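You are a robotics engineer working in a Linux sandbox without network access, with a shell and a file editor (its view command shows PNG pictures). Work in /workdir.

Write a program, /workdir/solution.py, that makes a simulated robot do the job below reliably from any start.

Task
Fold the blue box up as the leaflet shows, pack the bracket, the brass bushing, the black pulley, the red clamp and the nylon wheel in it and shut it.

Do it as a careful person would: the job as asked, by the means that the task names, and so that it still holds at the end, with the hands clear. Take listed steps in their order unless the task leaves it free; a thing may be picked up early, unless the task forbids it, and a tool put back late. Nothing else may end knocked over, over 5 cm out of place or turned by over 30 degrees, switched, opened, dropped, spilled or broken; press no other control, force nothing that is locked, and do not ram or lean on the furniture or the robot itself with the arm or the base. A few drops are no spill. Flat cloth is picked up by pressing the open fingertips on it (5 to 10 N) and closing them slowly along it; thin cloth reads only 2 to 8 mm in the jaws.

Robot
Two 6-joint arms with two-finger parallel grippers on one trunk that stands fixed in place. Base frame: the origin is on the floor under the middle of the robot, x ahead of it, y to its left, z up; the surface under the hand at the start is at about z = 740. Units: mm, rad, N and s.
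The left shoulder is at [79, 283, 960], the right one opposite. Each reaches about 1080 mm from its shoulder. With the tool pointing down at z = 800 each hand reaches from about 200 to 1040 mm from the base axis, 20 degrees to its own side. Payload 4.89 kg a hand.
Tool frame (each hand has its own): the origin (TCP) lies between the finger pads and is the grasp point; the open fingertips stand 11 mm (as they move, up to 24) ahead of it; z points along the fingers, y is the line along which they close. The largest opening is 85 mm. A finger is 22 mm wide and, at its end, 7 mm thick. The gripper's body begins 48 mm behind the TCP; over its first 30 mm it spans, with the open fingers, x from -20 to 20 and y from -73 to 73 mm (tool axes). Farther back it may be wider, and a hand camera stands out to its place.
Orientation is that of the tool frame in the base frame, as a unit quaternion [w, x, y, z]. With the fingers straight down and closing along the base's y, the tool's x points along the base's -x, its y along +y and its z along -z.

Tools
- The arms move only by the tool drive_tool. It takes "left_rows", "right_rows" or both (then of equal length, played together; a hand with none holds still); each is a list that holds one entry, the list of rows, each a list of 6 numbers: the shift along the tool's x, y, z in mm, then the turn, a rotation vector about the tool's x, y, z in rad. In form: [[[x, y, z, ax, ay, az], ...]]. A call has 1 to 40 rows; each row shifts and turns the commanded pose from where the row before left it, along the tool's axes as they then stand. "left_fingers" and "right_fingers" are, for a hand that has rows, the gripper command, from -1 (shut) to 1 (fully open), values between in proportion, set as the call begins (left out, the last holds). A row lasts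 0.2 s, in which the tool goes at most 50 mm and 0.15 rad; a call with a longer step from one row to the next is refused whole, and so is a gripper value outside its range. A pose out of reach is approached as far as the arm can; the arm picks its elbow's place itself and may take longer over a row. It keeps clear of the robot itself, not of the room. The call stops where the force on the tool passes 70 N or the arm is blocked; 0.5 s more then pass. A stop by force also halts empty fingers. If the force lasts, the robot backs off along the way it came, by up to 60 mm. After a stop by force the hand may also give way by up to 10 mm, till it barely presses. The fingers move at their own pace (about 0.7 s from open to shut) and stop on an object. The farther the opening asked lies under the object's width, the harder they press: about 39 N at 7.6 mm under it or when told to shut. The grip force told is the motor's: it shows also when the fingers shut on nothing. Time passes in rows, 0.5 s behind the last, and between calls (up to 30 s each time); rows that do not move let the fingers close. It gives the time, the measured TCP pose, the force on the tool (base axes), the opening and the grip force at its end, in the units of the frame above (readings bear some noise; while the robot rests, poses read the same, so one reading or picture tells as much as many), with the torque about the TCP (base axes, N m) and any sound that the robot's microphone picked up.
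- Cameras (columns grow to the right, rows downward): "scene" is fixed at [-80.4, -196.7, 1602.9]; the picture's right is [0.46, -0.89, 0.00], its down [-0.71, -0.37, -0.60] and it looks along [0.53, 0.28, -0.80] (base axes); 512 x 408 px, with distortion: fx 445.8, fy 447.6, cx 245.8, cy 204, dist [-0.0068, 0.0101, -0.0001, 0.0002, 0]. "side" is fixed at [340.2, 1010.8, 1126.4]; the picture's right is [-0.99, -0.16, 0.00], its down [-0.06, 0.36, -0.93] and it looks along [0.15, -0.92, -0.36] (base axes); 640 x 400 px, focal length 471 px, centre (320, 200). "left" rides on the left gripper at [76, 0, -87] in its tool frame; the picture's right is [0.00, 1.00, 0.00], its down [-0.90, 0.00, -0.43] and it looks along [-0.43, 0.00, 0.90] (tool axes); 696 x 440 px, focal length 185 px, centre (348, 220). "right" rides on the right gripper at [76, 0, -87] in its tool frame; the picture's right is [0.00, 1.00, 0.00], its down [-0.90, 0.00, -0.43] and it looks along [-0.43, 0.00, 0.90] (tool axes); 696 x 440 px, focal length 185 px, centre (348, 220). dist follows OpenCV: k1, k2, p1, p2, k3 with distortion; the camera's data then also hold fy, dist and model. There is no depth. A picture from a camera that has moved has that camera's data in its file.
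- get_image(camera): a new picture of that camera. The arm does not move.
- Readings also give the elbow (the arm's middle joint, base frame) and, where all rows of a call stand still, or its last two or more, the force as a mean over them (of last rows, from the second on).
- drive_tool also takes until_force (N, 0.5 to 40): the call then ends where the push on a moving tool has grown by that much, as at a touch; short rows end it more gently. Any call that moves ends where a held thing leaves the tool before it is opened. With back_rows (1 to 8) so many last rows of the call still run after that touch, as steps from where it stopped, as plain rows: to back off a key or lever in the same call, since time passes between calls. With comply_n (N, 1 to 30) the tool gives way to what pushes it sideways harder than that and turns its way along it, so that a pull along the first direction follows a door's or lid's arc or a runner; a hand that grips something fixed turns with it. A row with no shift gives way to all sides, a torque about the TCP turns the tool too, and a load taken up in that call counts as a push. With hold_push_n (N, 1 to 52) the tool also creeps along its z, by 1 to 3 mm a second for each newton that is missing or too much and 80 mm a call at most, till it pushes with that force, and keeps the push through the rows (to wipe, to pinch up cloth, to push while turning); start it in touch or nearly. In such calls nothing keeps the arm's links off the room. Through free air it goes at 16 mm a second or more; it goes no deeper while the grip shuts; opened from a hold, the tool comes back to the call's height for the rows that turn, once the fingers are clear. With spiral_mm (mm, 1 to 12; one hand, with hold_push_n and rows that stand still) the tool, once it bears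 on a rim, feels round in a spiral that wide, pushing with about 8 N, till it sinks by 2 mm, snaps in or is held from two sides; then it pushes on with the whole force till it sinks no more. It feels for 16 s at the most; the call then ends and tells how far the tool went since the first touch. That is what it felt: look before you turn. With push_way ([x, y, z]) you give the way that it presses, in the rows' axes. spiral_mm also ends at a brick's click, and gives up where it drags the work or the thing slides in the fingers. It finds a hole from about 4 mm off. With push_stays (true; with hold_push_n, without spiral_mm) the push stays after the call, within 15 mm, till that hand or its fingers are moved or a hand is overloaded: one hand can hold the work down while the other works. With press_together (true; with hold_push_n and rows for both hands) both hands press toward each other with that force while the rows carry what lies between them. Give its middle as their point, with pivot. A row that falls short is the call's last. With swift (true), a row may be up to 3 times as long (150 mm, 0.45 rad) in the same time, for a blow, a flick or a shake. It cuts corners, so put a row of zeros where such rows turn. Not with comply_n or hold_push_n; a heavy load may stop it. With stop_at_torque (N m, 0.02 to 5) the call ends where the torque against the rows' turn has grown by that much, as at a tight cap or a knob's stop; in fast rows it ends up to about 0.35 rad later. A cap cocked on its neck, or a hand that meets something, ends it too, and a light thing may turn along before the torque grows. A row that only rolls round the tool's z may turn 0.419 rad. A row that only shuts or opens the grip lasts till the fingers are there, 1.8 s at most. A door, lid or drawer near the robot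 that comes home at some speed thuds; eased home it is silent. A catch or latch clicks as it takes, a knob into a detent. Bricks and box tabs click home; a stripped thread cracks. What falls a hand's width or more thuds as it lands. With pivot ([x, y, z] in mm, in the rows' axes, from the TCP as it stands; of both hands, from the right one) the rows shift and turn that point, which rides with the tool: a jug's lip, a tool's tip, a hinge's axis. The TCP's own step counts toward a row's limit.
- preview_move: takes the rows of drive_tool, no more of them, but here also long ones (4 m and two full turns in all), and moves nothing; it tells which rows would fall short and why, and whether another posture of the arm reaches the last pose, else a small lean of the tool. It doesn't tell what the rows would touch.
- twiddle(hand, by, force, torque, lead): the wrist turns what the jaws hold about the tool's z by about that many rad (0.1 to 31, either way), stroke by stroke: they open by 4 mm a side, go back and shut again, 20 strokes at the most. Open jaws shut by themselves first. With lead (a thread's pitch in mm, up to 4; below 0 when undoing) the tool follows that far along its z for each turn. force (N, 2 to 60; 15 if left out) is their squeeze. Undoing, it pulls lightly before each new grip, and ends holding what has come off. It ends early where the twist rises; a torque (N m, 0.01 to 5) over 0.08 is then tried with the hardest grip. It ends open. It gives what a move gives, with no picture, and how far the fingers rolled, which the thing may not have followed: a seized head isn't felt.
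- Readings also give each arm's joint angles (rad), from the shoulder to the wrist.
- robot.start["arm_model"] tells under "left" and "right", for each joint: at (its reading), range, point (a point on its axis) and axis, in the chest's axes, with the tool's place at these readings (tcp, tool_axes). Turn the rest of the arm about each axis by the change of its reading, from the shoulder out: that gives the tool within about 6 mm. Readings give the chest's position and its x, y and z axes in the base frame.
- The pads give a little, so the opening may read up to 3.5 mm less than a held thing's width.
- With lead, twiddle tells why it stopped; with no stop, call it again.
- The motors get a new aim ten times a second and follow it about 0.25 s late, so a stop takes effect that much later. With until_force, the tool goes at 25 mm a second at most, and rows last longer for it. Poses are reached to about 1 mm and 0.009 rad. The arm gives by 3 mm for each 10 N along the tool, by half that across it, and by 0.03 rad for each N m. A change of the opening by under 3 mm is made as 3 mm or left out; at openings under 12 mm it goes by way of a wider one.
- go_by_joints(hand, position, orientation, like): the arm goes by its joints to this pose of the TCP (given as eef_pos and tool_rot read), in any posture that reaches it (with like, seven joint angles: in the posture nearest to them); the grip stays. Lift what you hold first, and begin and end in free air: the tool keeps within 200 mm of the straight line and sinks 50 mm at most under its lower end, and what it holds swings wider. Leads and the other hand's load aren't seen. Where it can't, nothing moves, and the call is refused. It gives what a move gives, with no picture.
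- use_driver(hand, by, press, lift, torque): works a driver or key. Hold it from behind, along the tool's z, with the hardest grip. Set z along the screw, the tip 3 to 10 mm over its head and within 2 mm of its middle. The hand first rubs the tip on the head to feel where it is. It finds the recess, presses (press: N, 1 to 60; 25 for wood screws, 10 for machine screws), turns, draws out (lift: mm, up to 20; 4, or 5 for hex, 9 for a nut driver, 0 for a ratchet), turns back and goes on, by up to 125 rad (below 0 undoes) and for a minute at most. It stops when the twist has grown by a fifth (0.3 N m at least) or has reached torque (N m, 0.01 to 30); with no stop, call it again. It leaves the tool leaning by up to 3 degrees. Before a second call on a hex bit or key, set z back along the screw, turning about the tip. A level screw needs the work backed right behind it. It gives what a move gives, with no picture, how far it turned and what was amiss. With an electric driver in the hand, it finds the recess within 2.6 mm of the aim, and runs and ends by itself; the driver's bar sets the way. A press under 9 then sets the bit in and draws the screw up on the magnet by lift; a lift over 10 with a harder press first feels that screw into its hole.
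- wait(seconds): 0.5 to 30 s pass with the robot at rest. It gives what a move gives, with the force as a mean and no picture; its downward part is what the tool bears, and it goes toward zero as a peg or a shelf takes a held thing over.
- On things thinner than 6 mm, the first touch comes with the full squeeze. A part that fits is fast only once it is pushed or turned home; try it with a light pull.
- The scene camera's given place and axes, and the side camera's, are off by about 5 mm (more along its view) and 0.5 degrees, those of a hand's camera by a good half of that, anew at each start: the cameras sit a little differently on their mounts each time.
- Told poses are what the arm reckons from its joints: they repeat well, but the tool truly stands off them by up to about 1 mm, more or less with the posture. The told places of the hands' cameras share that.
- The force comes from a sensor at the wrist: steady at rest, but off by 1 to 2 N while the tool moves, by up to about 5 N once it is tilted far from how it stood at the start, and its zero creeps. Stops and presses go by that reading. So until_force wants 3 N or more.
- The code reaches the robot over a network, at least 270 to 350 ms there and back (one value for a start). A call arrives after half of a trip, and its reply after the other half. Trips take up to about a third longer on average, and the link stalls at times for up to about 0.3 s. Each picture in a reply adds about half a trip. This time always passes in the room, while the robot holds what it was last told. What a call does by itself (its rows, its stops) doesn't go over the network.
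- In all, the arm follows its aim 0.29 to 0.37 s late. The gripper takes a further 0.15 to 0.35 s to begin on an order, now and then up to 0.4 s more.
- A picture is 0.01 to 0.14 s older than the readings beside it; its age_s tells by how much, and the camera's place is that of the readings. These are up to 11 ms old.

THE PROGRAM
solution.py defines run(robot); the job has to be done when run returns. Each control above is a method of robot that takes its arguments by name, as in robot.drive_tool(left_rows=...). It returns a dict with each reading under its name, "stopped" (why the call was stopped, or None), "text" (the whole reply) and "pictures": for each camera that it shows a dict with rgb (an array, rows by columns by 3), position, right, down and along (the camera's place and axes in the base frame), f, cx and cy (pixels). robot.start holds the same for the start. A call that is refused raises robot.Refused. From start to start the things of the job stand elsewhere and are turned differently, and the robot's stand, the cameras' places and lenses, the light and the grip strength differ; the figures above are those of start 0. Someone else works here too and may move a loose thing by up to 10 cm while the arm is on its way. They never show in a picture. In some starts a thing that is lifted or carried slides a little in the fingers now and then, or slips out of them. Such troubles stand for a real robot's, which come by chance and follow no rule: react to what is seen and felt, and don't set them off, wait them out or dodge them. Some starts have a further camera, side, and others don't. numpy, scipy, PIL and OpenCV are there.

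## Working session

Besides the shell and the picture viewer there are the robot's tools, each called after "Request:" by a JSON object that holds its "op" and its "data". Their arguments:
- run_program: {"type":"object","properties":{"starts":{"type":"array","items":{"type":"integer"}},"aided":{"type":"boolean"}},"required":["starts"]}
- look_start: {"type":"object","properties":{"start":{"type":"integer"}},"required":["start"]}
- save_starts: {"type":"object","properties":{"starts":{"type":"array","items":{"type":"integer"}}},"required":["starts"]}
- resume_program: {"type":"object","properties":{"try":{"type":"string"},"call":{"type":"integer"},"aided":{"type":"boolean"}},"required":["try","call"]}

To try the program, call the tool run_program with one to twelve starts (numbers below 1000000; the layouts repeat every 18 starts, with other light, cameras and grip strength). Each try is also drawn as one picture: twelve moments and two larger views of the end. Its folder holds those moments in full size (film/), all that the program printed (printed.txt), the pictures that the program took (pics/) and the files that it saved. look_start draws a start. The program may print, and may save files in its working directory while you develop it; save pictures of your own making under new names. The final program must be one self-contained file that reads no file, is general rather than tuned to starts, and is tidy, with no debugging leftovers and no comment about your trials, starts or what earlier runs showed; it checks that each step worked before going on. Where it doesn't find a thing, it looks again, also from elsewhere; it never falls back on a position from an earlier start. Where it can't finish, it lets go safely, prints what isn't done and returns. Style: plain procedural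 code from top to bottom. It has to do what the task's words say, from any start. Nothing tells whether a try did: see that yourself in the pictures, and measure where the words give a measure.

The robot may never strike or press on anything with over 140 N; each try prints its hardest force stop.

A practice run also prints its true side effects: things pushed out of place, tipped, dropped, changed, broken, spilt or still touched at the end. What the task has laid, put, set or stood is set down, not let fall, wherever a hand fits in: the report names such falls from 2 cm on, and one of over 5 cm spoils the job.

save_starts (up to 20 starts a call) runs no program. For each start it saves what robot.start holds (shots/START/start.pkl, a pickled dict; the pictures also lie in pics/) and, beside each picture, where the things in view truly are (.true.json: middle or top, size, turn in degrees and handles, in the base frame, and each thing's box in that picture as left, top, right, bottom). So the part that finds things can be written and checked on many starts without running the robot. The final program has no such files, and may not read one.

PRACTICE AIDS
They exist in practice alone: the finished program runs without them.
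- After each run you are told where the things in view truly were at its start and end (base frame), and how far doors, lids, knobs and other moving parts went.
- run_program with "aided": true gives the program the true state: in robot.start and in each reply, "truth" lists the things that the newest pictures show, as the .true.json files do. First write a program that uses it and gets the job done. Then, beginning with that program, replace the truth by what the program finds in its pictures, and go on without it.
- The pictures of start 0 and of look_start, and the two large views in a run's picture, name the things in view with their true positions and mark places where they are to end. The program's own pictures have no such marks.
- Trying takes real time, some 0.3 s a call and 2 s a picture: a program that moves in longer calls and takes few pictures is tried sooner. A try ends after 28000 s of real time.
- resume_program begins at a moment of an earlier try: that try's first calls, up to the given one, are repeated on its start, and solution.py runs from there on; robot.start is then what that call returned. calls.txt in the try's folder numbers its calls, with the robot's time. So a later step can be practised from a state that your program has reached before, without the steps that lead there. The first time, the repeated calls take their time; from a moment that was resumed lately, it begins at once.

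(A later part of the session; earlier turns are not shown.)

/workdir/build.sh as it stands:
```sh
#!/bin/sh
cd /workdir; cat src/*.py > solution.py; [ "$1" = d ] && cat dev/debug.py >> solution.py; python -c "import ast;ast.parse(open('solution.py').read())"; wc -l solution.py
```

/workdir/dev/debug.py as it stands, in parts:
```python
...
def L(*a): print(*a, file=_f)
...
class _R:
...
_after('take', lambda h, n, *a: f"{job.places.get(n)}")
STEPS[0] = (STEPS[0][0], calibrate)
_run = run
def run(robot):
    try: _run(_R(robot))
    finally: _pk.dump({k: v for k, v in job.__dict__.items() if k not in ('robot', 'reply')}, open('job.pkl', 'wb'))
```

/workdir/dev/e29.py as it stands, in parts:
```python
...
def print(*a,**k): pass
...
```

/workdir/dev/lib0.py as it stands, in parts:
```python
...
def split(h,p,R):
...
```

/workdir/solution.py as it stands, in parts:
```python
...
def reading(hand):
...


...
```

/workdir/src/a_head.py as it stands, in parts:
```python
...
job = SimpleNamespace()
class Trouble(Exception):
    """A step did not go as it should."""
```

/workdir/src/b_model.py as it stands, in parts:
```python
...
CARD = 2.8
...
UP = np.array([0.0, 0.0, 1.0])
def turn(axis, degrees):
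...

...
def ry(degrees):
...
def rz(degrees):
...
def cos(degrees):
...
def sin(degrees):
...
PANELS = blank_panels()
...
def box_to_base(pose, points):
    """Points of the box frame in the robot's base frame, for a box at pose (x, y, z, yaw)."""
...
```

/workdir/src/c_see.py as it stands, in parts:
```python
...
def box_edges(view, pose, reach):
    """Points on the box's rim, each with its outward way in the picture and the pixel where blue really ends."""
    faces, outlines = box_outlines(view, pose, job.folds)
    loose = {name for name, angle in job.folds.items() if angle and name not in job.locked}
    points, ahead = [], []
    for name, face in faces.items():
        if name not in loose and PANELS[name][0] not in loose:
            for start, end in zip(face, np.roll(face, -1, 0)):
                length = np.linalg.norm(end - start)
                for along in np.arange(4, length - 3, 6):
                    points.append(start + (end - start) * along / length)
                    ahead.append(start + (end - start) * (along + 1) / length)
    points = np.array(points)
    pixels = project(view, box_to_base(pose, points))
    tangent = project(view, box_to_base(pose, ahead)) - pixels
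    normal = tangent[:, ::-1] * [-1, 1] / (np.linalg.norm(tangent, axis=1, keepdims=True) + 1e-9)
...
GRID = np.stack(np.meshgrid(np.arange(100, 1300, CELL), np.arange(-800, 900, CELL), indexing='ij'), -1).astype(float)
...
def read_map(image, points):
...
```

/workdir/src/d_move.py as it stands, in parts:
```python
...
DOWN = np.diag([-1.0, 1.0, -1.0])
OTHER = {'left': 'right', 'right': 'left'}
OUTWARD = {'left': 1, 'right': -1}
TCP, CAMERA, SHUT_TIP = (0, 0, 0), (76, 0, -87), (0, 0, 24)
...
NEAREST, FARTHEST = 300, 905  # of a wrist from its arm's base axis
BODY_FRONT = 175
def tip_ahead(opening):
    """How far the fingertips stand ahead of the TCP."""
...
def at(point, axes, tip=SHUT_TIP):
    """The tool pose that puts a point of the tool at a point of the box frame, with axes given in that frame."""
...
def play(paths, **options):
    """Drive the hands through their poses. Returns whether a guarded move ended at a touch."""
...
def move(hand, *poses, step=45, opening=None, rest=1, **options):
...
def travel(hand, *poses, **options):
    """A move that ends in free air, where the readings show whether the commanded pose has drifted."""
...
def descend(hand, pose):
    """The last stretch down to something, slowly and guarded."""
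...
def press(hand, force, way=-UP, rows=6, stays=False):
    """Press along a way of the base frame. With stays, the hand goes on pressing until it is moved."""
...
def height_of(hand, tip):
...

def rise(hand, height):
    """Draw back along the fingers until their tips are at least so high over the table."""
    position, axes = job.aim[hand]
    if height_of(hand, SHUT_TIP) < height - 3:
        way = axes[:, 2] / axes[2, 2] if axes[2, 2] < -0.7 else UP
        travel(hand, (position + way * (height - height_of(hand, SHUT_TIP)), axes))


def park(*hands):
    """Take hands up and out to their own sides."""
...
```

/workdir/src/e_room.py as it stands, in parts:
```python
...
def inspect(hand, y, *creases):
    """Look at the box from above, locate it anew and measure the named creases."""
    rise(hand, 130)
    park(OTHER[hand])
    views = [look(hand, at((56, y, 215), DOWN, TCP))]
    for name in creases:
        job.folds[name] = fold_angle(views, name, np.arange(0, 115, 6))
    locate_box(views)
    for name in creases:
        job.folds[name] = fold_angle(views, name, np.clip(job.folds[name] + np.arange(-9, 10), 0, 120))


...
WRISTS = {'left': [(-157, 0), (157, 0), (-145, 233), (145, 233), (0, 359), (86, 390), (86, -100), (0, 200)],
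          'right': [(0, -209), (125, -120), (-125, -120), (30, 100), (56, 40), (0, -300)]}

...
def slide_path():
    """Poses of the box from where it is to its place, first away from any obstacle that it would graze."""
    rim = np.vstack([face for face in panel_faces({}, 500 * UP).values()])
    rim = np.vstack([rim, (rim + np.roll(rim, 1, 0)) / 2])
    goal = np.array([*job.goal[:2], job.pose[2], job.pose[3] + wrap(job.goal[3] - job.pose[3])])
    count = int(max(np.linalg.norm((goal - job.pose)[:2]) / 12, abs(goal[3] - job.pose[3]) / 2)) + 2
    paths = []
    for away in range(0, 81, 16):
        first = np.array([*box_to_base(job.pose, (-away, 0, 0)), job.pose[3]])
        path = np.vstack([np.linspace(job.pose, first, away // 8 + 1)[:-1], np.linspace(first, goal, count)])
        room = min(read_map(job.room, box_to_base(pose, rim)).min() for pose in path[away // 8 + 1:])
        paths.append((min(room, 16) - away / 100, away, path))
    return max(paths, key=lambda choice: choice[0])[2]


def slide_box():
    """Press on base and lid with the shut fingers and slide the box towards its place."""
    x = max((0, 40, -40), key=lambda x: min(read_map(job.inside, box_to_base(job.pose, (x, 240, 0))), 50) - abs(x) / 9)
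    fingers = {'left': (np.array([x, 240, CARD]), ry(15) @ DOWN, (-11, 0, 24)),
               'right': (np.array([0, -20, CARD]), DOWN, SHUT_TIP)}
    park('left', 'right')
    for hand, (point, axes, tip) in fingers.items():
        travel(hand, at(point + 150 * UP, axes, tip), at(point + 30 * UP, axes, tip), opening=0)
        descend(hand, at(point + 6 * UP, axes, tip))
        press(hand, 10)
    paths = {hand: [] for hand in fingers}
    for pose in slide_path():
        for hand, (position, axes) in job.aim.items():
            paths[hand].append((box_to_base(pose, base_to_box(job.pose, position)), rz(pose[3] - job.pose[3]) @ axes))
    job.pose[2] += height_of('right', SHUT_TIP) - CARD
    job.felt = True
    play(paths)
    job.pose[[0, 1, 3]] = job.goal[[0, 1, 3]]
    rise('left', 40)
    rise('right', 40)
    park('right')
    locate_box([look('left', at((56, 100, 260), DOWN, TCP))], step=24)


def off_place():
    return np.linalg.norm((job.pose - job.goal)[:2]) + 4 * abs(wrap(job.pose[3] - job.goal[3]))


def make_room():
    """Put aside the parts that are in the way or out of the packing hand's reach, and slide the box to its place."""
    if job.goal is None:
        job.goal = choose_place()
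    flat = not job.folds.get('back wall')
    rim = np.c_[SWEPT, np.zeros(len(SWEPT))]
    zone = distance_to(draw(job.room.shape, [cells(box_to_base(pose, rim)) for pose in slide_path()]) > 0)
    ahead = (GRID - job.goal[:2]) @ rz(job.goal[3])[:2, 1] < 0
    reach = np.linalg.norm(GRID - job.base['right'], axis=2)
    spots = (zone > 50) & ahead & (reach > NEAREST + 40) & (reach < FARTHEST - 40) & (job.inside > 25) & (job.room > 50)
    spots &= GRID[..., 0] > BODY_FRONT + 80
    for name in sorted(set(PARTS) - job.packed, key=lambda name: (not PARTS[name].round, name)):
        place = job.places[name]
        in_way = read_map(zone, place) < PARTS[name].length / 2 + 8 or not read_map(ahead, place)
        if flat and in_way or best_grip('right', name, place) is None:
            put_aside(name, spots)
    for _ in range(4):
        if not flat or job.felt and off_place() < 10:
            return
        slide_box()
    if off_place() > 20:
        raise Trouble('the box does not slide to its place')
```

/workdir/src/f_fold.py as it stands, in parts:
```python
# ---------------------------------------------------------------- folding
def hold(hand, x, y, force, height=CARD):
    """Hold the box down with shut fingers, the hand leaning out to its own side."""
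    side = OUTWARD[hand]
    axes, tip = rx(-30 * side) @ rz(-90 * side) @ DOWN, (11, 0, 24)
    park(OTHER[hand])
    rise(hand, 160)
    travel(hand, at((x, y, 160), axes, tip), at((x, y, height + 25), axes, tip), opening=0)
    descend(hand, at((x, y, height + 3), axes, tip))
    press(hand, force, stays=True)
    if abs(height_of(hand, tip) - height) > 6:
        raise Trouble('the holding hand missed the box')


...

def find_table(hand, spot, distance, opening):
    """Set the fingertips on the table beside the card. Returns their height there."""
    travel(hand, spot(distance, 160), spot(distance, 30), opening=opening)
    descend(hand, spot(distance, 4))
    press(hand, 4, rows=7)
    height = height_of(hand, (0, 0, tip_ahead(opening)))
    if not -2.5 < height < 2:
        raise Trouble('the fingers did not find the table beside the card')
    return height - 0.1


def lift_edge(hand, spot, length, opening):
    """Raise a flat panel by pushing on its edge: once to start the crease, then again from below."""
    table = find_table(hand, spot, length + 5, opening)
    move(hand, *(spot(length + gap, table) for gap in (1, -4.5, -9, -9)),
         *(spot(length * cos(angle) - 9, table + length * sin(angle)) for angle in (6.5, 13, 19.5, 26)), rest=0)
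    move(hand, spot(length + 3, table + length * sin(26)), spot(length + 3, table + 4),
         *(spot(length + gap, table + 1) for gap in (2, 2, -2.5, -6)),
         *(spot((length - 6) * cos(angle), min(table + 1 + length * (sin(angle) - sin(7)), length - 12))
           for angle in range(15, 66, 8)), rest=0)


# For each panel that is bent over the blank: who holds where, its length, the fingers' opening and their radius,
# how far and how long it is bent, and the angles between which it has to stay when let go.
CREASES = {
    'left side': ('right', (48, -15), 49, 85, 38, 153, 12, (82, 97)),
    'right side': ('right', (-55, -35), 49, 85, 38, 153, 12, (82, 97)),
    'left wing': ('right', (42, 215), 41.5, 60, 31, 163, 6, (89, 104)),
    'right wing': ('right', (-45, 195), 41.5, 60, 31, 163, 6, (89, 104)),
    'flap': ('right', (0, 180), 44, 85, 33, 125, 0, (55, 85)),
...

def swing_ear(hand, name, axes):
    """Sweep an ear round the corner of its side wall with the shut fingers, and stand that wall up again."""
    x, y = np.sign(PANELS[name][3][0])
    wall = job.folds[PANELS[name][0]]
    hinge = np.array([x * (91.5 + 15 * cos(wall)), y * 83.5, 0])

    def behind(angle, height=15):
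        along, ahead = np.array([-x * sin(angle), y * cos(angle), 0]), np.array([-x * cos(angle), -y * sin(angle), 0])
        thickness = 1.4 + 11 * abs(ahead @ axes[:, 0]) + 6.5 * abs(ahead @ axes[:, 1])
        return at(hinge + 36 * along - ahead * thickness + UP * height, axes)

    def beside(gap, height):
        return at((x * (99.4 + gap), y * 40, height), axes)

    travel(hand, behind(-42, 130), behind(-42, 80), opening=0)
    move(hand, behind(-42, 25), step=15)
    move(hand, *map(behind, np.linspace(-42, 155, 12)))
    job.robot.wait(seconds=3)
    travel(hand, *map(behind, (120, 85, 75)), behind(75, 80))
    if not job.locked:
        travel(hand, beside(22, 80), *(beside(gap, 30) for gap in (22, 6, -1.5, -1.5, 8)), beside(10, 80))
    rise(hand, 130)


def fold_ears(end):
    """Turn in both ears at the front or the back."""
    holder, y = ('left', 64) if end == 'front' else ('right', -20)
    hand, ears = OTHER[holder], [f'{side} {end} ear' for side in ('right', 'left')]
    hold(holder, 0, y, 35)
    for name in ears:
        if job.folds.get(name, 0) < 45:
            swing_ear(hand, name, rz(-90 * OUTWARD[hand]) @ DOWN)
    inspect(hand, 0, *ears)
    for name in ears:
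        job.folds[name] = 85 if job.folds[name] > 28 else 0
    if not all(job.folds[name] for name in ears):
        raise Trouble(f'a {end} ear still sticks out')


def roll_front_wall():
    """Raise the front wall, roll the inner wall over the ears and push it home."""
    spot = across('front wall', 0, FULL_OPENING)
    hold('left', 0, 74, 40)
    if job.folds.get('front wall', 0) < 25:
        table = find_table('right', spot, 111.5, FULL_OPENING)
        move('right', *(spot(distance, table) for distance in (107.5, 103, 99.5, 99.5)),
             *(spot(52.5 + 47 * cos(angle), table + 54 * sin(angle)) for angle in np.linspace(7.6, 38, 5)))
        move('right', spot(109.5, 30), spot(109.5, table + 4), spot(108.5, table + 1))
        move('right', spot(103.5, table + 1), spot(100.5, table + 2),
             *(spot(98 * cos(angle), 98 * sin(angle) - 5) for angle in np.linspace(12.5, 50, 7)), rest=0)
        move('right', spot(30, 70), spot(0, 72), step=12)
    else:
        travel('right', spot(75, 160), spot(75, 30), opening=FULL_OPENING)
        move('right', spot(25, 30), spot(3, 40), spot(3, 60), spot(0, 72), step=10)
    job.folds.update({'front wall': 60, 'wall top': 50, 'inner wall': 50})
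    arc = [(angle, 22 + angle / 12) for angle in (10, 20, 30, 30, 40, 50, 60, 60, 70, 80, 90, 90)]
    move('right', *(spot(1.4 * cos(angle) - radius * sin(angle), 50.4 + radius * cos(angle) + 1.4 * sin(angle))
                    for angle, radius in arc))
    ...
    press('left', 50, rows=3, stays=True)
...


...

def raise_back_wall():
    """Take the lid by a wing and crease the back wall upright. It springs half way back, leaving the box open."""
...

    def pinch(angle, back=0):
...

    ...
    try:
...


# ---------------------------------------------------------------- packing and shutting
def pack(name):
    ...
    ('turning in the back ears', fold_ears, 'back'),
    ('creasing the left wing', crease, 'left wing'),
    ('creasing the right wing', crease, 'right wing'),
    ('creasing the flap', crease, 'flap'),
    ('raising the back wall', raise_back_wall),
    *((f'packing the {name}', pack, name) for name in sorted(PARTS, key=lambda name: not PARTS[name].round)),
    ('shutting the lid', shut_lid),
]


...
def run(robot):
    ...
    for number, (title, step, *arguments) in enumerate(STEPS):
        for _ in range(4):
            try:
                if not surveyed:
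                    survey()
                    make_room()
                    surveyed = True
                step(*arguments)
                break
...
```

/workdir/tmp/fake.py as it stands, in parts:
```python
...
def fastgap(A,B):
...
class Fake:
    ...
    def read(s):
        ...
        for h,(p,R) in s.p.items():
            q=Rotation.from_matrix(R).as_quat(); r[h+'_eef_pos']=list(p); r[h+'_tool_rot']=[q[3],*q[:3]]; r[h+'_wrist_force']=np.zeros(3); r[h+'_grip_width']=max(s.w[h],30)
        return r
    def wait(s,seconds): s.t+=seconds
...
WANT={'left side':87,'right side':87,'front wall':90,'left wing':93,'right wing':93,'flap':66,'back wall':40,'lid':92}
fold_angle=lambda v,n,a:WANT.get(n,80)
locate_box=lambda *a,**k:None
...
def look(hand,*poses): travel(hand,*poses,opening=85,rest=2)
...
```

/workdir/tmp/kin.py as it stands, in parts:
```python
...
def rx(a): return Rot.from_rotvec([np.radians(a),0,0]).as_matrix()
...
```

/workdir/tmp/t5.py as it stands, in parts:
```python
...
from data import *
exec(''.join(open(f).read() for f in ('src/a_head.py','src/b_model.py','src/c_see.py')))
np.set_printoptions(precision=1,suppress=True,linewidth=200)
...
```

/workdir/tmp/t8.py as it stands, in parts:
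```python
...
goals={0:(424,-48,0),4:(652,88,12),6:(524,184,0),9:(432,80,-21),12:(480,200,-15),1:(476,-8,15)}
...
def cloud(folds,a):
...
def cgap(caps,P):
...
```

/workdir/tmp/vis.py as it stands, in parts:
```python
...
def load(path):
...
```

```bash
cd /workdir; cat > tmp/t9.py <<'EOF'
exec(open('tmp/t8.py').read().split("for name,extra")[0])
def across2(name, middle, opening, camera_outside=True):
    _, crease, way, _ = PANELS[name]
    hinge, way = np.array([crease[0], crease[1] or middle, 0]), np.array([*way, 0])
    axes = rz(np.degrees(np.arctan2(way[1], way[0])) + 180 * camera_outside) @ DOWN
    tip = (-11 if camera_outside else 11, 0, tip_ahead(opening))
    return lambda distance, height, lean=0: at(hinge + way * distance + UP * height, turn(np.cross(UP, way), lean) @ axes, tip)
for name,extra,xs,ys,azs in [('left wing',{},(20,30,45),(180,190,205),(90,)),('right wing',{'left wing':93},(0,-10,-20,-30,-45),(170,180,195),(90,75))]:
    holder, place, length, opening, radius, bend, seconds, _ = CREASES[name]
    res=[]
    P=cloud({**base,**extra,'back wall':40},40)
    W={}
    for K,g in goals.items():
        job.pose=np.array([g[0],g[1],740.,g[2]])
        spot=across2(name,236,opening,camera_outside=not name.startswith('right'))
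        W[K]=[kin.arm('left',*p,opening)[0] for p in (spot(radius*cos(bend),10,10),spot(-10,30,10),spot(radius*cos(120),27,10),spot(47,0),spot(15,30),spot(25,120,10))]
    for x,y,lean,az in itertools.product(xs,ys,(12,15,18,22),azs):
        axes=rz(az)@ry(-lean)@DOWN; tip=np.array([11,0,24])
        worst=[(999,'')]*4
        for K,g in goals.items():
            job.pose=np.array([g[0],g[1],740.,g[2]])
            arm=kin.arm('right',*at((x,y,2.8),axes,tip),0)
            if arm is None: worst[0]=(-99,'ik%d'%K); continue
            caps,info=arm
            worst=[min(worst[0],*[(lambda g:(g[0],g[1]+' %d/%d'%(K,i)))(fastgap(w,caps)) for i,w in enumerate(W[K])]),min(worst[1],cgap(caps,box_to_base(job.pose,P))),min(worst[2],(175-abs(info['q6']),'')),min(worst[3],(814-info['D'],''))]
        res.append((min(worst[0][0],worst[1][0]+8,worst[2][0]+15,worst[3][0]+30),x,y,lean,az,[(round(a),b) for a,b in worst]))
    res.sort(reverse=True); print(name)
    for r in res[:9]: print('  ',round(r[0]),*r[1:])
EOF
python tmp/t9.py
```

```text
left wing
   46 45 190 12 90 [(48, 'palm/k1 4/0'), (38, 'cam'), (112, ''), (16, '')]
   43 45 205 15 90 [(43, 'palm/k1 4/0'), (39, 'cam'), (113, ''), (15, '')]
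   42 45 205 18 90 [(45, 'palm/k1 4/0'), (34, 'cam'), (112, ''), (25, '')]
   42 45 180 12 90 [(50, 'k2/k1 4/0'), (34, 'cam'), (112, ''), (25, '')]
   41 45 190 15 90 [(49, 'k2/k1 4/0'), (33, 'cam'), (112, ''), (27, '')]
   38 30 180 18 90 [(38, 'k2/k1 4/0'), (37, 'w2'), (111, ''), (55, '')]
   38 45 180 15 90 [(51, 'k2/k1 12/0'), (30, 'cam'), (111, ''), (36, '')]
   37 45 190 18 90 [(50, 'k2/k1 4/0'), (29, 'cam'), (111, ''), (38, '')]
   37 30 180 15 90 [(37, 'k2/k1 4/0'), (43, 'cam'), (112, ''), (44, '')]
right wing
   29 -30 170 22 90 [(33, 'w2/w3 12/0'), (21, 'w2'), (112, ''), (102, '')]
   29 -20 170 22 90 [(30, 'w2/w3 12/0'), (21, 'w2'), (111, ''), (99, '')]
   27 -10 170 22 90 [(27, 'w2/w3 12/0'), (21, 'w2'), (111, ''), (96, '')]
   26 -10 170 22 75 [(31, 'w2/w3 12/0'), (18, 'w2'), (128, ''), (99, '')]
   26 -20 180 22 75 [(27, 'w2/w3 12/0'), (18, 'w2'), (129, ''), (92, '')]
   26 -20 170 22 75 [(35, 'w2/w3 12/0'), (18, 'w2'), (128, ''), (101, '')]
   26 0 170 22 75 [(28, 'w2/w3 12/0'), (18, 'w2'), (127, ''), (96, '')]
   24 -30 180 22 90 [(24, 'w2/w3 12/0'), (21, 'w2'), (112, ''), (92, '')]
   23 -10 180 22 75 [(23, 'w2/w3 12/0'), (19, 'w2'), (128, ''), (89, '')]
```

```bash
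cd /workdir; python tmp/kin.py | head -4; cp -r src dev/src_v1; python - <<'EOF'
import re
def sub(path, old, new):
    s=open(path).read(); assert s.count(old)==1,(path,old,s.count(old)); open(path,'w').write(s.replace(old,new))

# perception: leave out everything that hangs on a loose crease
sub('src/c_see.py', """    loose = {name for name, angle in job.folds.items() if angle and name not in job.locked}
    points, ahead = [], []
    for name, face in faces.items():
        if name not in loose and PANELS[name][0] not in loose:
""", """    loose, points, ahead = set(), [], []
    for name, face in faces.items():
        if job.folds.get(name) and name not in job.locked or PANELS[name][0] in loose:
            loose.add(name)
        else:
""")
sub('src/d_move.py', "def rise(hand, height):", "def rise(hand, height, step=45):")
sub('src/d_move.py', "travel(hand, (position + way * (height - height_of(hand, SHUT_TIP)), axes))", "travel(hand, (position + way * (height - height_of(hand, SHUT_TIP)), axes), step=step)")
sub('src/e_room.py', "views = [look(hand, at((56, y, 215), DOWN, TCP))]", "views = [look(hand, at((56, y, 215 + 40 * sin(job.folds.get('back wall', 0))), DOWN, TCP))]")

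s=open('src/e_room.py').read()
a=s.index("def slide_box():"); b=s.index("def off_place():")
s=s[:a]+'''def slide_box():
    """Press on both ends of the blank with the shut fingers and slide it towards its place.

    The fingers creep over the card as they go, so they have to shift and turn farther than the card does."""
    park('left', 'right')
    front = -40 if job.folds.get('front wall') else -115
    for hand, y, axes, tip in (('left', 260, ry(15) @ DOWN, (-11, 0, 24)), ('right', front, DOWN, SHUT_TIP)):
        x = max((0, 40, -40),
                key=lambda x: min(read_map(job.inside, box_to_base(job.pose, (x, y, 0))), 50) - abs(x) / 9)
        travel(hand, at((x, y, 150), axes, tip), at((x, y, 33), axes, tip), opening=0)
        descend(hand, at((x, y, 9), axes, tip))
        press(hand, 10)
    job.pose[2] += height_of('right', SHUT_TIP) - CARD
    job.felt = True
    middle, paths = (0, (260 + front) / 2, 0), {hand: [] for hand in OTHER}
    pivot = box_to_base(job.pose, middle)
    for pose in slide_path():
        shift, angle = (box_to_base(pose, middle) - pivot) / 0.73, (pose[3] - job.pose[3]) / 0.66
        for hand, (position, axes) in job.aim.items():
            paths[hand].append((pivot + shift + rz(angle) @ (position - pivot), rz(angle) @ axes))
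        if np.linalg.norm(shift) + 4 * abs(angle) > 220:
            break
    play(paths)
    job.pose = pose
    rise('left', 40)
    rise('right', 40)
    park('right')
    locate_box([look('left', at((56, 100, 260), DOWN, TCP))], step=24)


'''+s[b:]
s=s.replace("count = int(max(np.linalg.norm((goal - job.pose)[:2]) / 12, abs(goal[3] - job.pose[3]) / 2)) + 2","count = int(max(np.linalg.norm((goal - job.pose)[:2]) / 9, abs(goal[3] - job.pose[3]) / 1.5)) + 2")
s=s.replace("""    ahead = (GRID - job.goal[:2]) @ rz(job.goal[3])[:2, 1] < 0
""","""    behind = (GRID - job.goal[:2]) @ rz(job.goal[3])[:2, 1]
""")
s=s.replace("""    spots = (zone > 50) & ahead & (reach > NEAREST + 40) & (reach < FARTHEST - 40) & (job.inside > 25) & (job.room > 50)
    spots &= GRID[..., 0] > BODY_FRONT + 80
""","""    spots = (zone > 50) & (behind < -15) & (job.inside > 25) & (job.room > 50)
    spots &= (reach > NEAREST + 40) & (reach < FARTHEST - 40) & (GRID[..., 0] > BODY_FRONT + 80)
""")
s=s.replace("or not read_map(ahead, place)","or read_map(behind, place) > 0")
s=s.replace("""    for _ in range(4):
        if not flat or job.felt and off_place() < 10:
            return
        slide_box()
    if off_place() > 20:
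        raise Trouble('the box does not slide to its place')
""","""    if flat and (off_place() > 25 or not job.felt):
        for _ in range(6):
            slide_box()
            if off_place() < 10:
                return
        if off_place() > 25:
            raise Trouble('the box does not slide to its place')
""")
open('src/e_room.py','w').write(s)

s=open('src/f_fold.py').read()
a=s.index("def hold("); b=s.index("def find_table(")
s=s[:a]+'''def hold(hand, x, y, force, lean=30, height=CARD):
    """Hold the box down with shut fingers, the hand leaning out to its own side.

    A raised lid is brought down to the table for this; the tray then rocks up, and the back wall keeps its crease."""
    side = OUTWARD[hand]
    axes, tip = rx(-lean * side) @ rz(-90 * side) @ DOWN, (11, 0, 24)
    slope = job.folds.get('back wall', 0) * (y > 86.5)

    def spot(above, angle):
        return at((x, 86.5, 0) + rx(angle) @ (0, y - 86.5, height) + UP * above, axes, tip)

    park(OTHER[hand])
    rise(hand, 160)
    travel(hand, spot(157, slope), spot(25 + slope / 3, slope), opening=0)
    if slope:
        move(hand, *(spot(0, angle) for angle in np.arange(slope + 8, 4, -2.5)))
    descend(hand, spot(3, 0))
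    press(hand, force, stays=True)
    if abs(height_of(hand, tip) - height) > 6:
        raise Trouble('the holding hand missed the box')


def across(name, middle, opening, camera_outside=True):
    """Poses for working a crease with the side faces of both fingers, by their distance from it and their height."""
    _, crease, way, _ = PANELS[name]
    hinge, way = np.array([crease[0], crease[1] or middle, 0]), np.array([*way, 0])
    axes = rz(np.degrees(np.arctan2(way[1], way[0])) + 180 * camera_outside) @ DOWN
    tip = (-11 if camera_outside else 11, 0, tip_ahead(opening))

    def spot(distance, height, lean=0):
        return at(hinge + way * distance + UP * height, turn(np.cross(UP, way), lean) @ axes, tip)

    return spot


'''+s[b:]
s=s.replace("for gap in (1, -4.5, -9, -9))","for gap in (1, -1.5, -4, -6, -7.5, -9, -9))")
s=s.replace("for distance in (107.5, 103, 99.5, 99.5))","for distance in (107.5, 105, 103, 101, 99.5, 99.5))")
a=s.index("# For each panel that is bent"); b=s.index("def swing_ear(")
s=s[:a]+'''# For each panel that is bent over the blank: where the right hand holds and how it leans, the panel's length, the
# working fingers' opening and radius, how far and how long the panel is bent, and the least angle it has to keep.
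CREASES = {
    'left side': ((48, -15), 30, 49, 85, 38, 153, 12, 82),
    'right side': ((-55, -35), 30, 49, 85, 38, 153, 12, 82),
    'left wing': ((45, 190), 15, 41.5, 60, 31, 163, 6, 89),
    'right wing': ((-30, 172), 21, 41.5, 60, 31, 163, 6, 89),
    'flap': ((0, 180), 15, 44, 85, 33, 125, 0, 55),
}


def crease(name):
    """Bend a panel well past upright, so that it springs back to where it is needed."""
    place, lean, length, opening, radius, bend, seconds, least = CREASES[name]
    on_lid, outward = PANELS[name][0] == 'lid', 10 * ('wing' in name)
    spot = across(name, 234 * on_lid, opening, camera_outside=not name.startswith('right'))
    for _ in range(3):
        if job.folds.get(name, 0) >= least:
            return
        hold('right', *place, 40, lean)
        if job.folds.get(name, 0) < 40:
            lift_edge('left', spot, length, opening)
        else:
            bend = min(bend + (least + 4 - job.folds[name]) * 1.5, 170)
            travel('left', spot(length, 160), spot(length, 25), opening=opening)
        move('left', *(spot(radius * cos(angle) + 1.4 * sin(angle), radius * sin(angle) + 1.4 * (1 - cos(angle)),
                            min(outward, (angle - 80) / 4)) for angle in [*np.arange(80, bend, 10), bend]), rest=2)
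        if seconds:
            job.robot.wait(seconds=seconds)
        travel('left', spot(-10, radius - 1, outward), spot(25, radius - 1), spot(25, 80), step=20)
        rise('left', 160 + 60 * on_lid)
        if on_lid:
            rise('right', 110, step=5)
        inspect('left', 60 + 60 * on_lid, *['back wall'] * on_lid, name)
    if job.folds[name] < least:
        raise Trouble(f'the {name} does not stay up')


'''+s[b:]
s=s.replace("np.linspace(-42, 155, 12)","np.linspace(-42, 155, 20)")
s=s.replace("hold(holder, 0, y, 35)","hold(holder, 0, y, 25)")
a=s.index("def raise_back_wall("); b=s.index("# ---------------------------------------------------------------- packing")
s=s[:a]+'''def pinch(hand, what):
    """Shut the fingers on card, and check that it is between them."""
    move(hand, opening=0, rest=4)
    if not 0.3 < job.reply[hand + '_grip_width'] < 13:
        raise Trouble(f'the {what} is not in the fingers')


def raise_back_wall():
    """Tip the tray forward to hand the lid to the other hand, set it back and crease the back wall upright.

    The wall springs half way back, which leaves the box open."""
    def tipped(tilt, point, axes):
        return at((0, -88, 0) + rx(tilt) @ np.add(point, (0, 88, 0)), rx(tilt) @ axes, TCP)

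    def on_wall(tilt, back=0):
        return tipped(tilt, (0, -83, 40 + back), DOWN)

    def on_flap(tilt, angle, back=0):
        return tipped(tilt, (0, 86.5, 1.4) + rx(angle) @ (0, 218 + back, 0), rx(angle - 90) @ DOWN)

    inspect('right', 0, 'back wall')
    start = job.folds['back wall']
    if start >= 28:
        return
    tilts = np.linspace(36 - start, 0, 13)
    travel('right', on_wall(0, 110), on_wall(0, 50), opening=34)
    descend('right', on_wall(0))
    try:
        pinch('right', 'front wall')
        move('right', *map(on_wall, tilts[::-1]))
        travel('left', on_flap(tilts[0], start, 85), opening=70)
        move('left', on_flap(tilts[0], start), step=15)
        pinch('left', 'lid')
        play({'right': [on_wall(tilt) for tilt in tilts], 'left': [on_flap(tilt, 36 - tilt) for tilt in tilts]})
        move('left', *(on_flap(0, angle) for angle in range(40, 91, 5)))
        job.robot.wait(seconds=4)
        move('left', *(on_flap(0, angle) for angle in range(85, 39, -5)))
    finally:
        move('left', opening=70, rest=4)
        position, axes = job.aim['left']
        travel('left', (position - 85 * axes[:, 2], axes))
        move('right', on_wall(0), step=3)
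        move('right', opening=34, rest=4)
    inspect('right', 0, 'back wall')
    if job.folds['back wall'] < 28:
        raise Trouble('the back wall does not stay up')


'''+s[b:]
s=s.replace("""    ('creasing the left wing', crease, 'left wing'),
    ('creasing the right wing', crease, 'right wing'),
    ('creasing the flap', crease, 'flap'),
    ('raising the back wall', raise_back_wall),
""","""    ('raising the back wall', raise_back_wall),
    ('folding the left wing', crease, 'left wing'),
    ('folding the right wing', crease, 'right wing'),
    ('folding the flap', crease, 'flap'),
""")
s=s.replace("on_lid, outward = PANELS","of_lid, outward = PANELS").replace("234 * on_lid","234 * of_lid").replace("60 * on_lid","60 * of_lid").replace("        if on_lid:","        if of_lid:").replace("* on_lid, name","* of_lid, name")
open('src/f_fold.py','w').write(s)
EOF
grep -n "on_lid" src/f_fold.py
sed -i "s/r\[h+'_grip_width'\]=max(s.w\[h\],30)/r[h+'_grip_width']=max(s.w[h],12.5)/; s/fold_angle=lambda v,n,a:WANT.get(n,80)/fold_angle=lambda v,n,a:0 if n=='back wall' and n not in job.folds or n=='back wall' and not job.folds[n] and len(a)==19 else WANT.get(n,80)/" tmp/fake.py; python tmp/fake.py 1
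```

```text
{'az': np.float64(8.021812634094854), 't': np.float64(68.14084242453872), 'D': np.float64(588.1649535420753), 'u': np.float64(526.9348371242421), 'v': np.float64(261.29999999999995), 'q5': np.float64(90.0), 'E': array([ 217.66716223,  435.15071594, 1354.44330614]), 'q6': np.float64(-8.021812634094854)} {'az': np.float64(7.725106743390037), 't': np.float64(84.15009897365113), 'D': np.float64(508.9614285907954), 'u': np.float64(414.17882103408346), 'v': np.float64(295.79999999999995), 'q5': np.float64(90.0), 'E': array([ 101.98309089, -407.2408181 , 1382.78673508]), 'q6': np.float64(22.274893256609957)}
026 stop [(80, 'k1', 'palm'), (80, 'k2', 'palm'), (81, 'k1', 'w3')]
023 stop [(1, 'k1', 'w3'), (6, 'k1', 'palm'), (27, 'k1', 'k1')]
wing L ok [(15, 'k2', 'k1'), (20, 'palm', 'k1'), (29, 'w3', 'k1')]
260:def on_lid(elevation, along, above):
275:        return at(on_lid(elevation, along - slide, 1.4) - slide * leaning[:, 0], leaning, corner)
279:        return at(on_lid(elevation, along, -25) - back * axes[:, 2], axes, (0, -opening / 2, tip_ahead(opening)))
0 [424. -48.   0.] t=943
     gap locking the front wall 28 palm/w3 lock_front_wall>roll_front_wall
2 [504. 192.  -6.] t=858
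     gap locking the front wall 28 palm/w3 lock_front_wall>roll_front_wall
3 [488. 120.  -9.] t=839
     gap locking the front wall 28 palm/w3 lock_front_wall>roll_front_wall
4 [652.  88.  12.] t=904
     gap locking the front wall 28 palm/w3 lock_front_wall>roll_front_wall
     far folding the left wing 7 right crease>hold
6 [524. 184.   0.] t=891
     gap locking the front wall 28 palm/w3 lock_front_wall>roll_front_wall
     far folding the left wing 9 right crease>hold
7 [528. 176.   0.] t=839
     gap locking the front wall 28 palm/w3 lock_front_wall>roll_front_wall
9 [432.  80. -21.] t=839
     gap locking the front wall 28 palm/w3 lock_front_wall>roll_front_wall
11 [492.  32.  -3.] t=814
     gap locking the front wall 28 palm/w3 lock_front_wall>roll_front_wall
12 [480. 200. -15.] t=842
     gap locking the front wall 28 palm/w3 lock_front_wall>roll_front_wall
     gap folding the right wing 24 w2/w3 crease
14 [520. 176.  -6.] t=848
     gap locking the front wall 28 palm/w3 lock_front_wall>roll_front_wall
16 [484.  72.  -6.] t=907
     gap locking the front wall 28 palm/w3 lock_front_wall>roll_front_wall
```

```bash
cd /workdir; sed -i "s/(30, 100), (56, 40), (0, -300)/(45, 125), (56, 40), (0, -300)/" src/e_room.py; sed -n 394,399p runs/038_start1/log.txt | cut -c1-150
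python - <<'EOF'
s=open('dev/debug.py').read()
s=s.replace("""STEPS[0] = (STEPS[0][0], calibrate)
""","""STEPS[0] = (STEPS[0][0], calibrate)
def _state(): return {k: v for k, v in job.__dict__.items() if k not in ('robot', 'reply')}
def _snap(k, title, f):
    def _g(*a):
        L('== STEP', k, title, 'after call', _n[0]); _pk.dump((k, _state()), open(f'snap_{_n[0]}.pkl', 'wb')); return f(*a)
    return _g
STEPS = [(s[0], _snap(k, s[0], s[1]), *s[2:]) for k, s in enumerate(STEPS)]
def _resume(robot, state, first, last=99):
    job.__dict__.update(state); job.robot = _R(robot); job.reply = robot.start
    for title, step, *arguments in STEPS[first:last]:
        try: step(*arguments)
        except Trouble as t: print(title, t); L('== TROUBLE', t); return
""")
open('dev/debug.py','w').write(s)
EOF
cat > tmp/r.py <<'EOF'

def run(robot):
    state = _pk.load(open('/workdir/runs/038_start1/job.pkl', 'rb'))
    state.update(pose=np.array([481.1, -6.8, 739.9, 12.3]), packed=set())
    for k in ('left wing', 'right wing', 'flap', 'back wall', 'lid'): state['folds'].pop(k)
    job.reply = robot.start; state['aim'] = {h: reading(h) for h in OTHER}
    _resume(robot, state, 6, 10)
EOF
./build.sh d; cat tmp/r.py >> solution.py
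```

```text
#368 921s fold_ears>inspect>park>rise R [  1.  -97.7 146.5] F [-0.8  0.2 -1.3] w 0.0   
#369 926s fold_ears>inspect>park R [-105.9 -483.3  316.6] F [0.7 0.4 0. ] w 0.0   
#370 930s fold_ears>inspect>look L [ 56.6   0.6 204.4] F [ 0.6  0.3 -0.9] w 84.8   
#371 PIC left fold_ears>inspect>look
== inspect left right back ear left back ear [102.0, 99.0] [481.1  -6.8 739.9  12.3] err [ 0.1  0.2 -0.7] true rbe=93 rs=89 rfe=90 fw=89 wt=88 iw=91 l
#372 934s crease>hold>park L [105.6 495.7 331. ] F [ 0.5  0.4 -0.7] w 84.8   
1260 solution.py
```

```bash
cd /workdir; ls; wc -l src/*.py solution.py; cat build.sh; tail -30 solution.py
```

```text
build.sh
dev
pics
runs
shots
solution.py
src
start0
tmp
    15 src/a_head.py
   126 src/b_model.py
   239 src/c_see.py
   147 src/d_move.py
   293 src/e_room.py
   385 src/f_fold.py
  1267 solution.py
  2472 total
#!/bin/sh
cd /workdir; cat src/*.py > solution.py; [ "$1" = d ] && cat dev/debug.py >> solution.py; python -c "import ast;ast.parse(open('solution.py').read())"; wc -l solution.py
_pose = lambda *a: f"{job.pose} {_truth()}"
_after('inspect', lambda h, y, *c: f"{[job.folds.get(n) for n in c]} {_pose()}")
_after('lid_angle', lambda: f"{job.folds.get('lid')} {_pose()}")
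_after('slide_box', lambda: f"goal {job.goal} {_pose()}")
_after('survey', lambda: f"{_pose()} {job.places}")
_after('calibrate', lambda: f"{_pose()} {job.trim}")
_after('take', lambda h, n, *a: f"{job.places.get(n)}")
STEPS[0] = (STEPS[0][0], calibrate)
def _state(): return {k: v for k, v in job.__dict__.items() if k not in ('robot', 'reply')}
def _snap(k, title, f):
    def _g(*a):
        L('== STEP', k, title, 'after call', _n[0]); _pk.dump((k, _state()), open(f'snap_{_n[0]}.pkl', 'wb')); return f(*a)
    return _g
STEPS = [(s[0], _snap(k, s[0], s[1]), *s[2:]) for k, s in enumerate(STEPS)]
def _resume(robot, state, first, last=99):
    job.__dict__.update(state); job.robot = _R(robot); job.reply = robot.start
    for title, step, *arguments in STEPS[first:last]:
        try: step(*arguments)
        except Trouble as t: print(title, t); L('== TROUBLE', t); return
_run = run
def run(robot):
    try: _run(_R(robot))
    finally: _pk.dump({k: v for k, v in job.__dict__.items() if k not in ('robot', 'reply')}, open('job.pkl', 'wb'))

def run(robot):
    state = _pk.load(open('/workdir/runs/038_start1/job.pkl', 'rb'))
    state.update(pose=np.array([481.1, -6.8, 739.9, 12.3]), packed=set())
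    for k in ('left wing', 'right wing', 'flap', 'back wall', 'lid'): state['folds'].pop(k)
    job.reply = robot.start; state['aim'] = {h: reading(h) for h in OTHER}
    _resume(robot, state, 6, 10)
```

```bash
cd /workdir; cat src/a_head.py src/b_model.py
```

```text
"""Fold the blue box, pack the five parts in it and shut the lid."""
from types import SimpleNamespace

import cv2
import numpy as np
from scipy.ndimage import distance_transform_edt
from scipy.spatial.transform import Rotation

job = SimpleNamespace()


class Trouble(Exception):
    """A step did not go as it should."""


# ---------------------------------------------------------------- geometry
# Box frame: origin under the middle of the base, y towards the lid, z up. Lengths in mm, angles in degrees.
CARD = 2.8
TABLE_HEIGHT = 740.0  # roughly; it is then measured
UP = np.array([0.0, 0.0, 1.0])


def turn(axis, degrees):
    return cv2.Rodrigues(np.radians(degrees) * np.array(axis, float))[0]


def rx(degrees):
    return turn((1, 0, 0), degrees)


def ry(degrees):
    return turn((0, 1, 0), degrees)


def rz(degrees):
    return turn((0, 0, 1), degrees)


def cos(degrees):
    return np.cos(np.radians(degrees))


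def sin(degrees):
    return np.sin(np.radians(degrees))


def wrap(degrees, period=360):
    return (degrees + period / 2) % period - period / 2


def blank_panels():
    """Each panel of the flat blank: parent, a point of its crease, the way it extends, its outline."""
    middle = {
        'base': (None, 0, 1, [(91.5, -86.5), (91.5, 86.5)]),
        'front wall': ('base', -86.5, -1, [(91.5, -135.5), (91.5, -86.5)]),
        'wall top': ('front wall', -135.5, -1, [(88.5, -142.5), (88.5, -135.5)]),
        'inner wall': ('wall top', -142.5, -1, [(33, -189.8), (34, -192.7), (66, -192.7), (67, -189.8), (86, -189.8),
                                               (88.5, -142.5)]),
        'back wall': ('base', 86.5, 1, [(91.5, 86.5), (91.5, 136)]),
        'lid': ('back wall', 136, 1, [(88, 136), (88, 299)]),
        'flap': ('lid', 299, 1, [(82.8, 299), (71, 341.5)]),
    }
    paired = {
        'side': ('base', (91.5, 0), (1, 0), [(91.5, -83.5), (140.8, -83.5), (140.8, 83.5), (91.5, 83.5)]),
        'front ear': ('side', (0, -83.5), (0, -1), [(95, -143.3), (128.6, -143.3), (139, -123), (139, -83.5),
                                                    (95, -83.5)]),
        'back ear': ('side', (0, 83.5), (0, 1), [(95, 83.5), (139, 83.5), (139, 121), (128.6, 140.2), (95, 140.2)]),
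        'wing': ('lid', (87.5, 0), (1, 0), [(87.5, 141.5), (100.6, 147.8), (111.2, 157.7), (121, 171.6),
                                            (128.5, 188), (128.5, 277.5), (87.5, 293.5)]),
    }
    panels = {}
    for name, (parent, y, way, half) in middle.items():
        panels[name] = (parent, (0, y), (0, way), np.array(half + [(-x, y) for x, y in half[::-1]], float))
    for side, sign in (('left ', -1), ('right ', 1)):
        for name, (parent, crease, way, outline) in paired.items():
            flip = np.array([sign, 1.0])
            panels[side + name] = (side + parent if parent == 'side' else parent, crease * flip, way * flip,
                                   (outline * flip)[::sign])
    return panels


PANELS = blank_panels()
# A part is taken across its width. The sides of a pale one mirror the table, so only its top shows in a picture.
PARTS = {
    'red clamp': SimpleNamespace(length=42, width=26, height=18, round=False, pale=False, slot=(56, 36)),
    'brass bushing': SimpleNamespace(length=32, width=22, height=20, round=True, pale=False, slot=(-56, 36)),
    'black pulley': SimpleNamespace(length=44, width=44, height=18, round=True, pale=False, slot=(-35, -24)),
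    'bracket': SimpleNamespace(length=52, width=36, height=19, round=False, pale=True, slot=(0, 36)),
    'nylon wheel': SimpleNamespace(length=36, width=36, height=20, round=True, pale=True, slot=(35, -24)),
}


def box_to_base(pose, points):
    """Points of the box frame in the robot's base frame, for a box at pose (x, y, z, yaw)."""
    return np.asarray(points, float) @ rz(pose[3]).T + pose[:3]


def base_to_box(pose, points):
    return (np.asarray(points, float) - pose[:3]) @ rz(pose[3])


def panel_faces(folds, eye):
    """The face of each panel that is turned to the eye, in the box frame, with the given creases folded."""
    placed, faces = {None: (np.eye(3), np.zeros(3))}, {}
    for name, (parent, crease, way, outline) in PANELS.items():
        axes, origin = placed[parent]
        hinge = np.array([*crease, CARD / 2])
        bend = turn((way[1], -way[0], 0), folds.get(name, 0))
        axes, origin = placed[name] = axes @ bend, origin + axes @ (hinge - bend @ hinge)
        inside = (eye - origin) @ axes[:, 2] > CARD / 2
        face = np.c_[outline, np.full(len(outline), CARD * inside)] @ axes.T + origin
        faces[name] = face if inside else face[::-1]
    return faces


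def part_solids(name, place):
    """The corners of the convex pieces that show of a part standing at (x, y, yaw) on the table."""
    part = PARTS[name]
    ring = np.array([(cos(angle), sin(angle)) for angle in range(0, 360, 20)]) / 2
    block = np.array([(1, 1), (-1, 1), (-1, -1), (1, -1)]) * [part.length, part.width] / 2
    pieces = [(ring * part.width if part.round else block, (part.height * part.pale, part.height))]
    if part.round and part.length > part.width:
        pieces.append((ring * part.length, (0, 5)))
    pose = np.array([place[0], place[1], job.pose[2], place[2]])
    return [box_to_base(pose, [(x, y, z) for x, y in outline for z in heights]) for outline, heights in pieces]


def climb(score, values, steps, rounds):
    """Pattern search for the highest score; the steps are halved from round to round."""
    values, best = np.array(values, float), score(values)
    moves = np.vstack([np.diag(steps), -np.diag(steps)])[np.tile(steps, 2) != 0]
    for _ in range(rounds):
        for _ in range(12):
            scores = [score(values + move) for move in moves]
            if max(scores) <= best:
                break
            values, best = values + moves[np.argmax(scores)], max(scores)
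        moves = moves / 2
    return values, best
```

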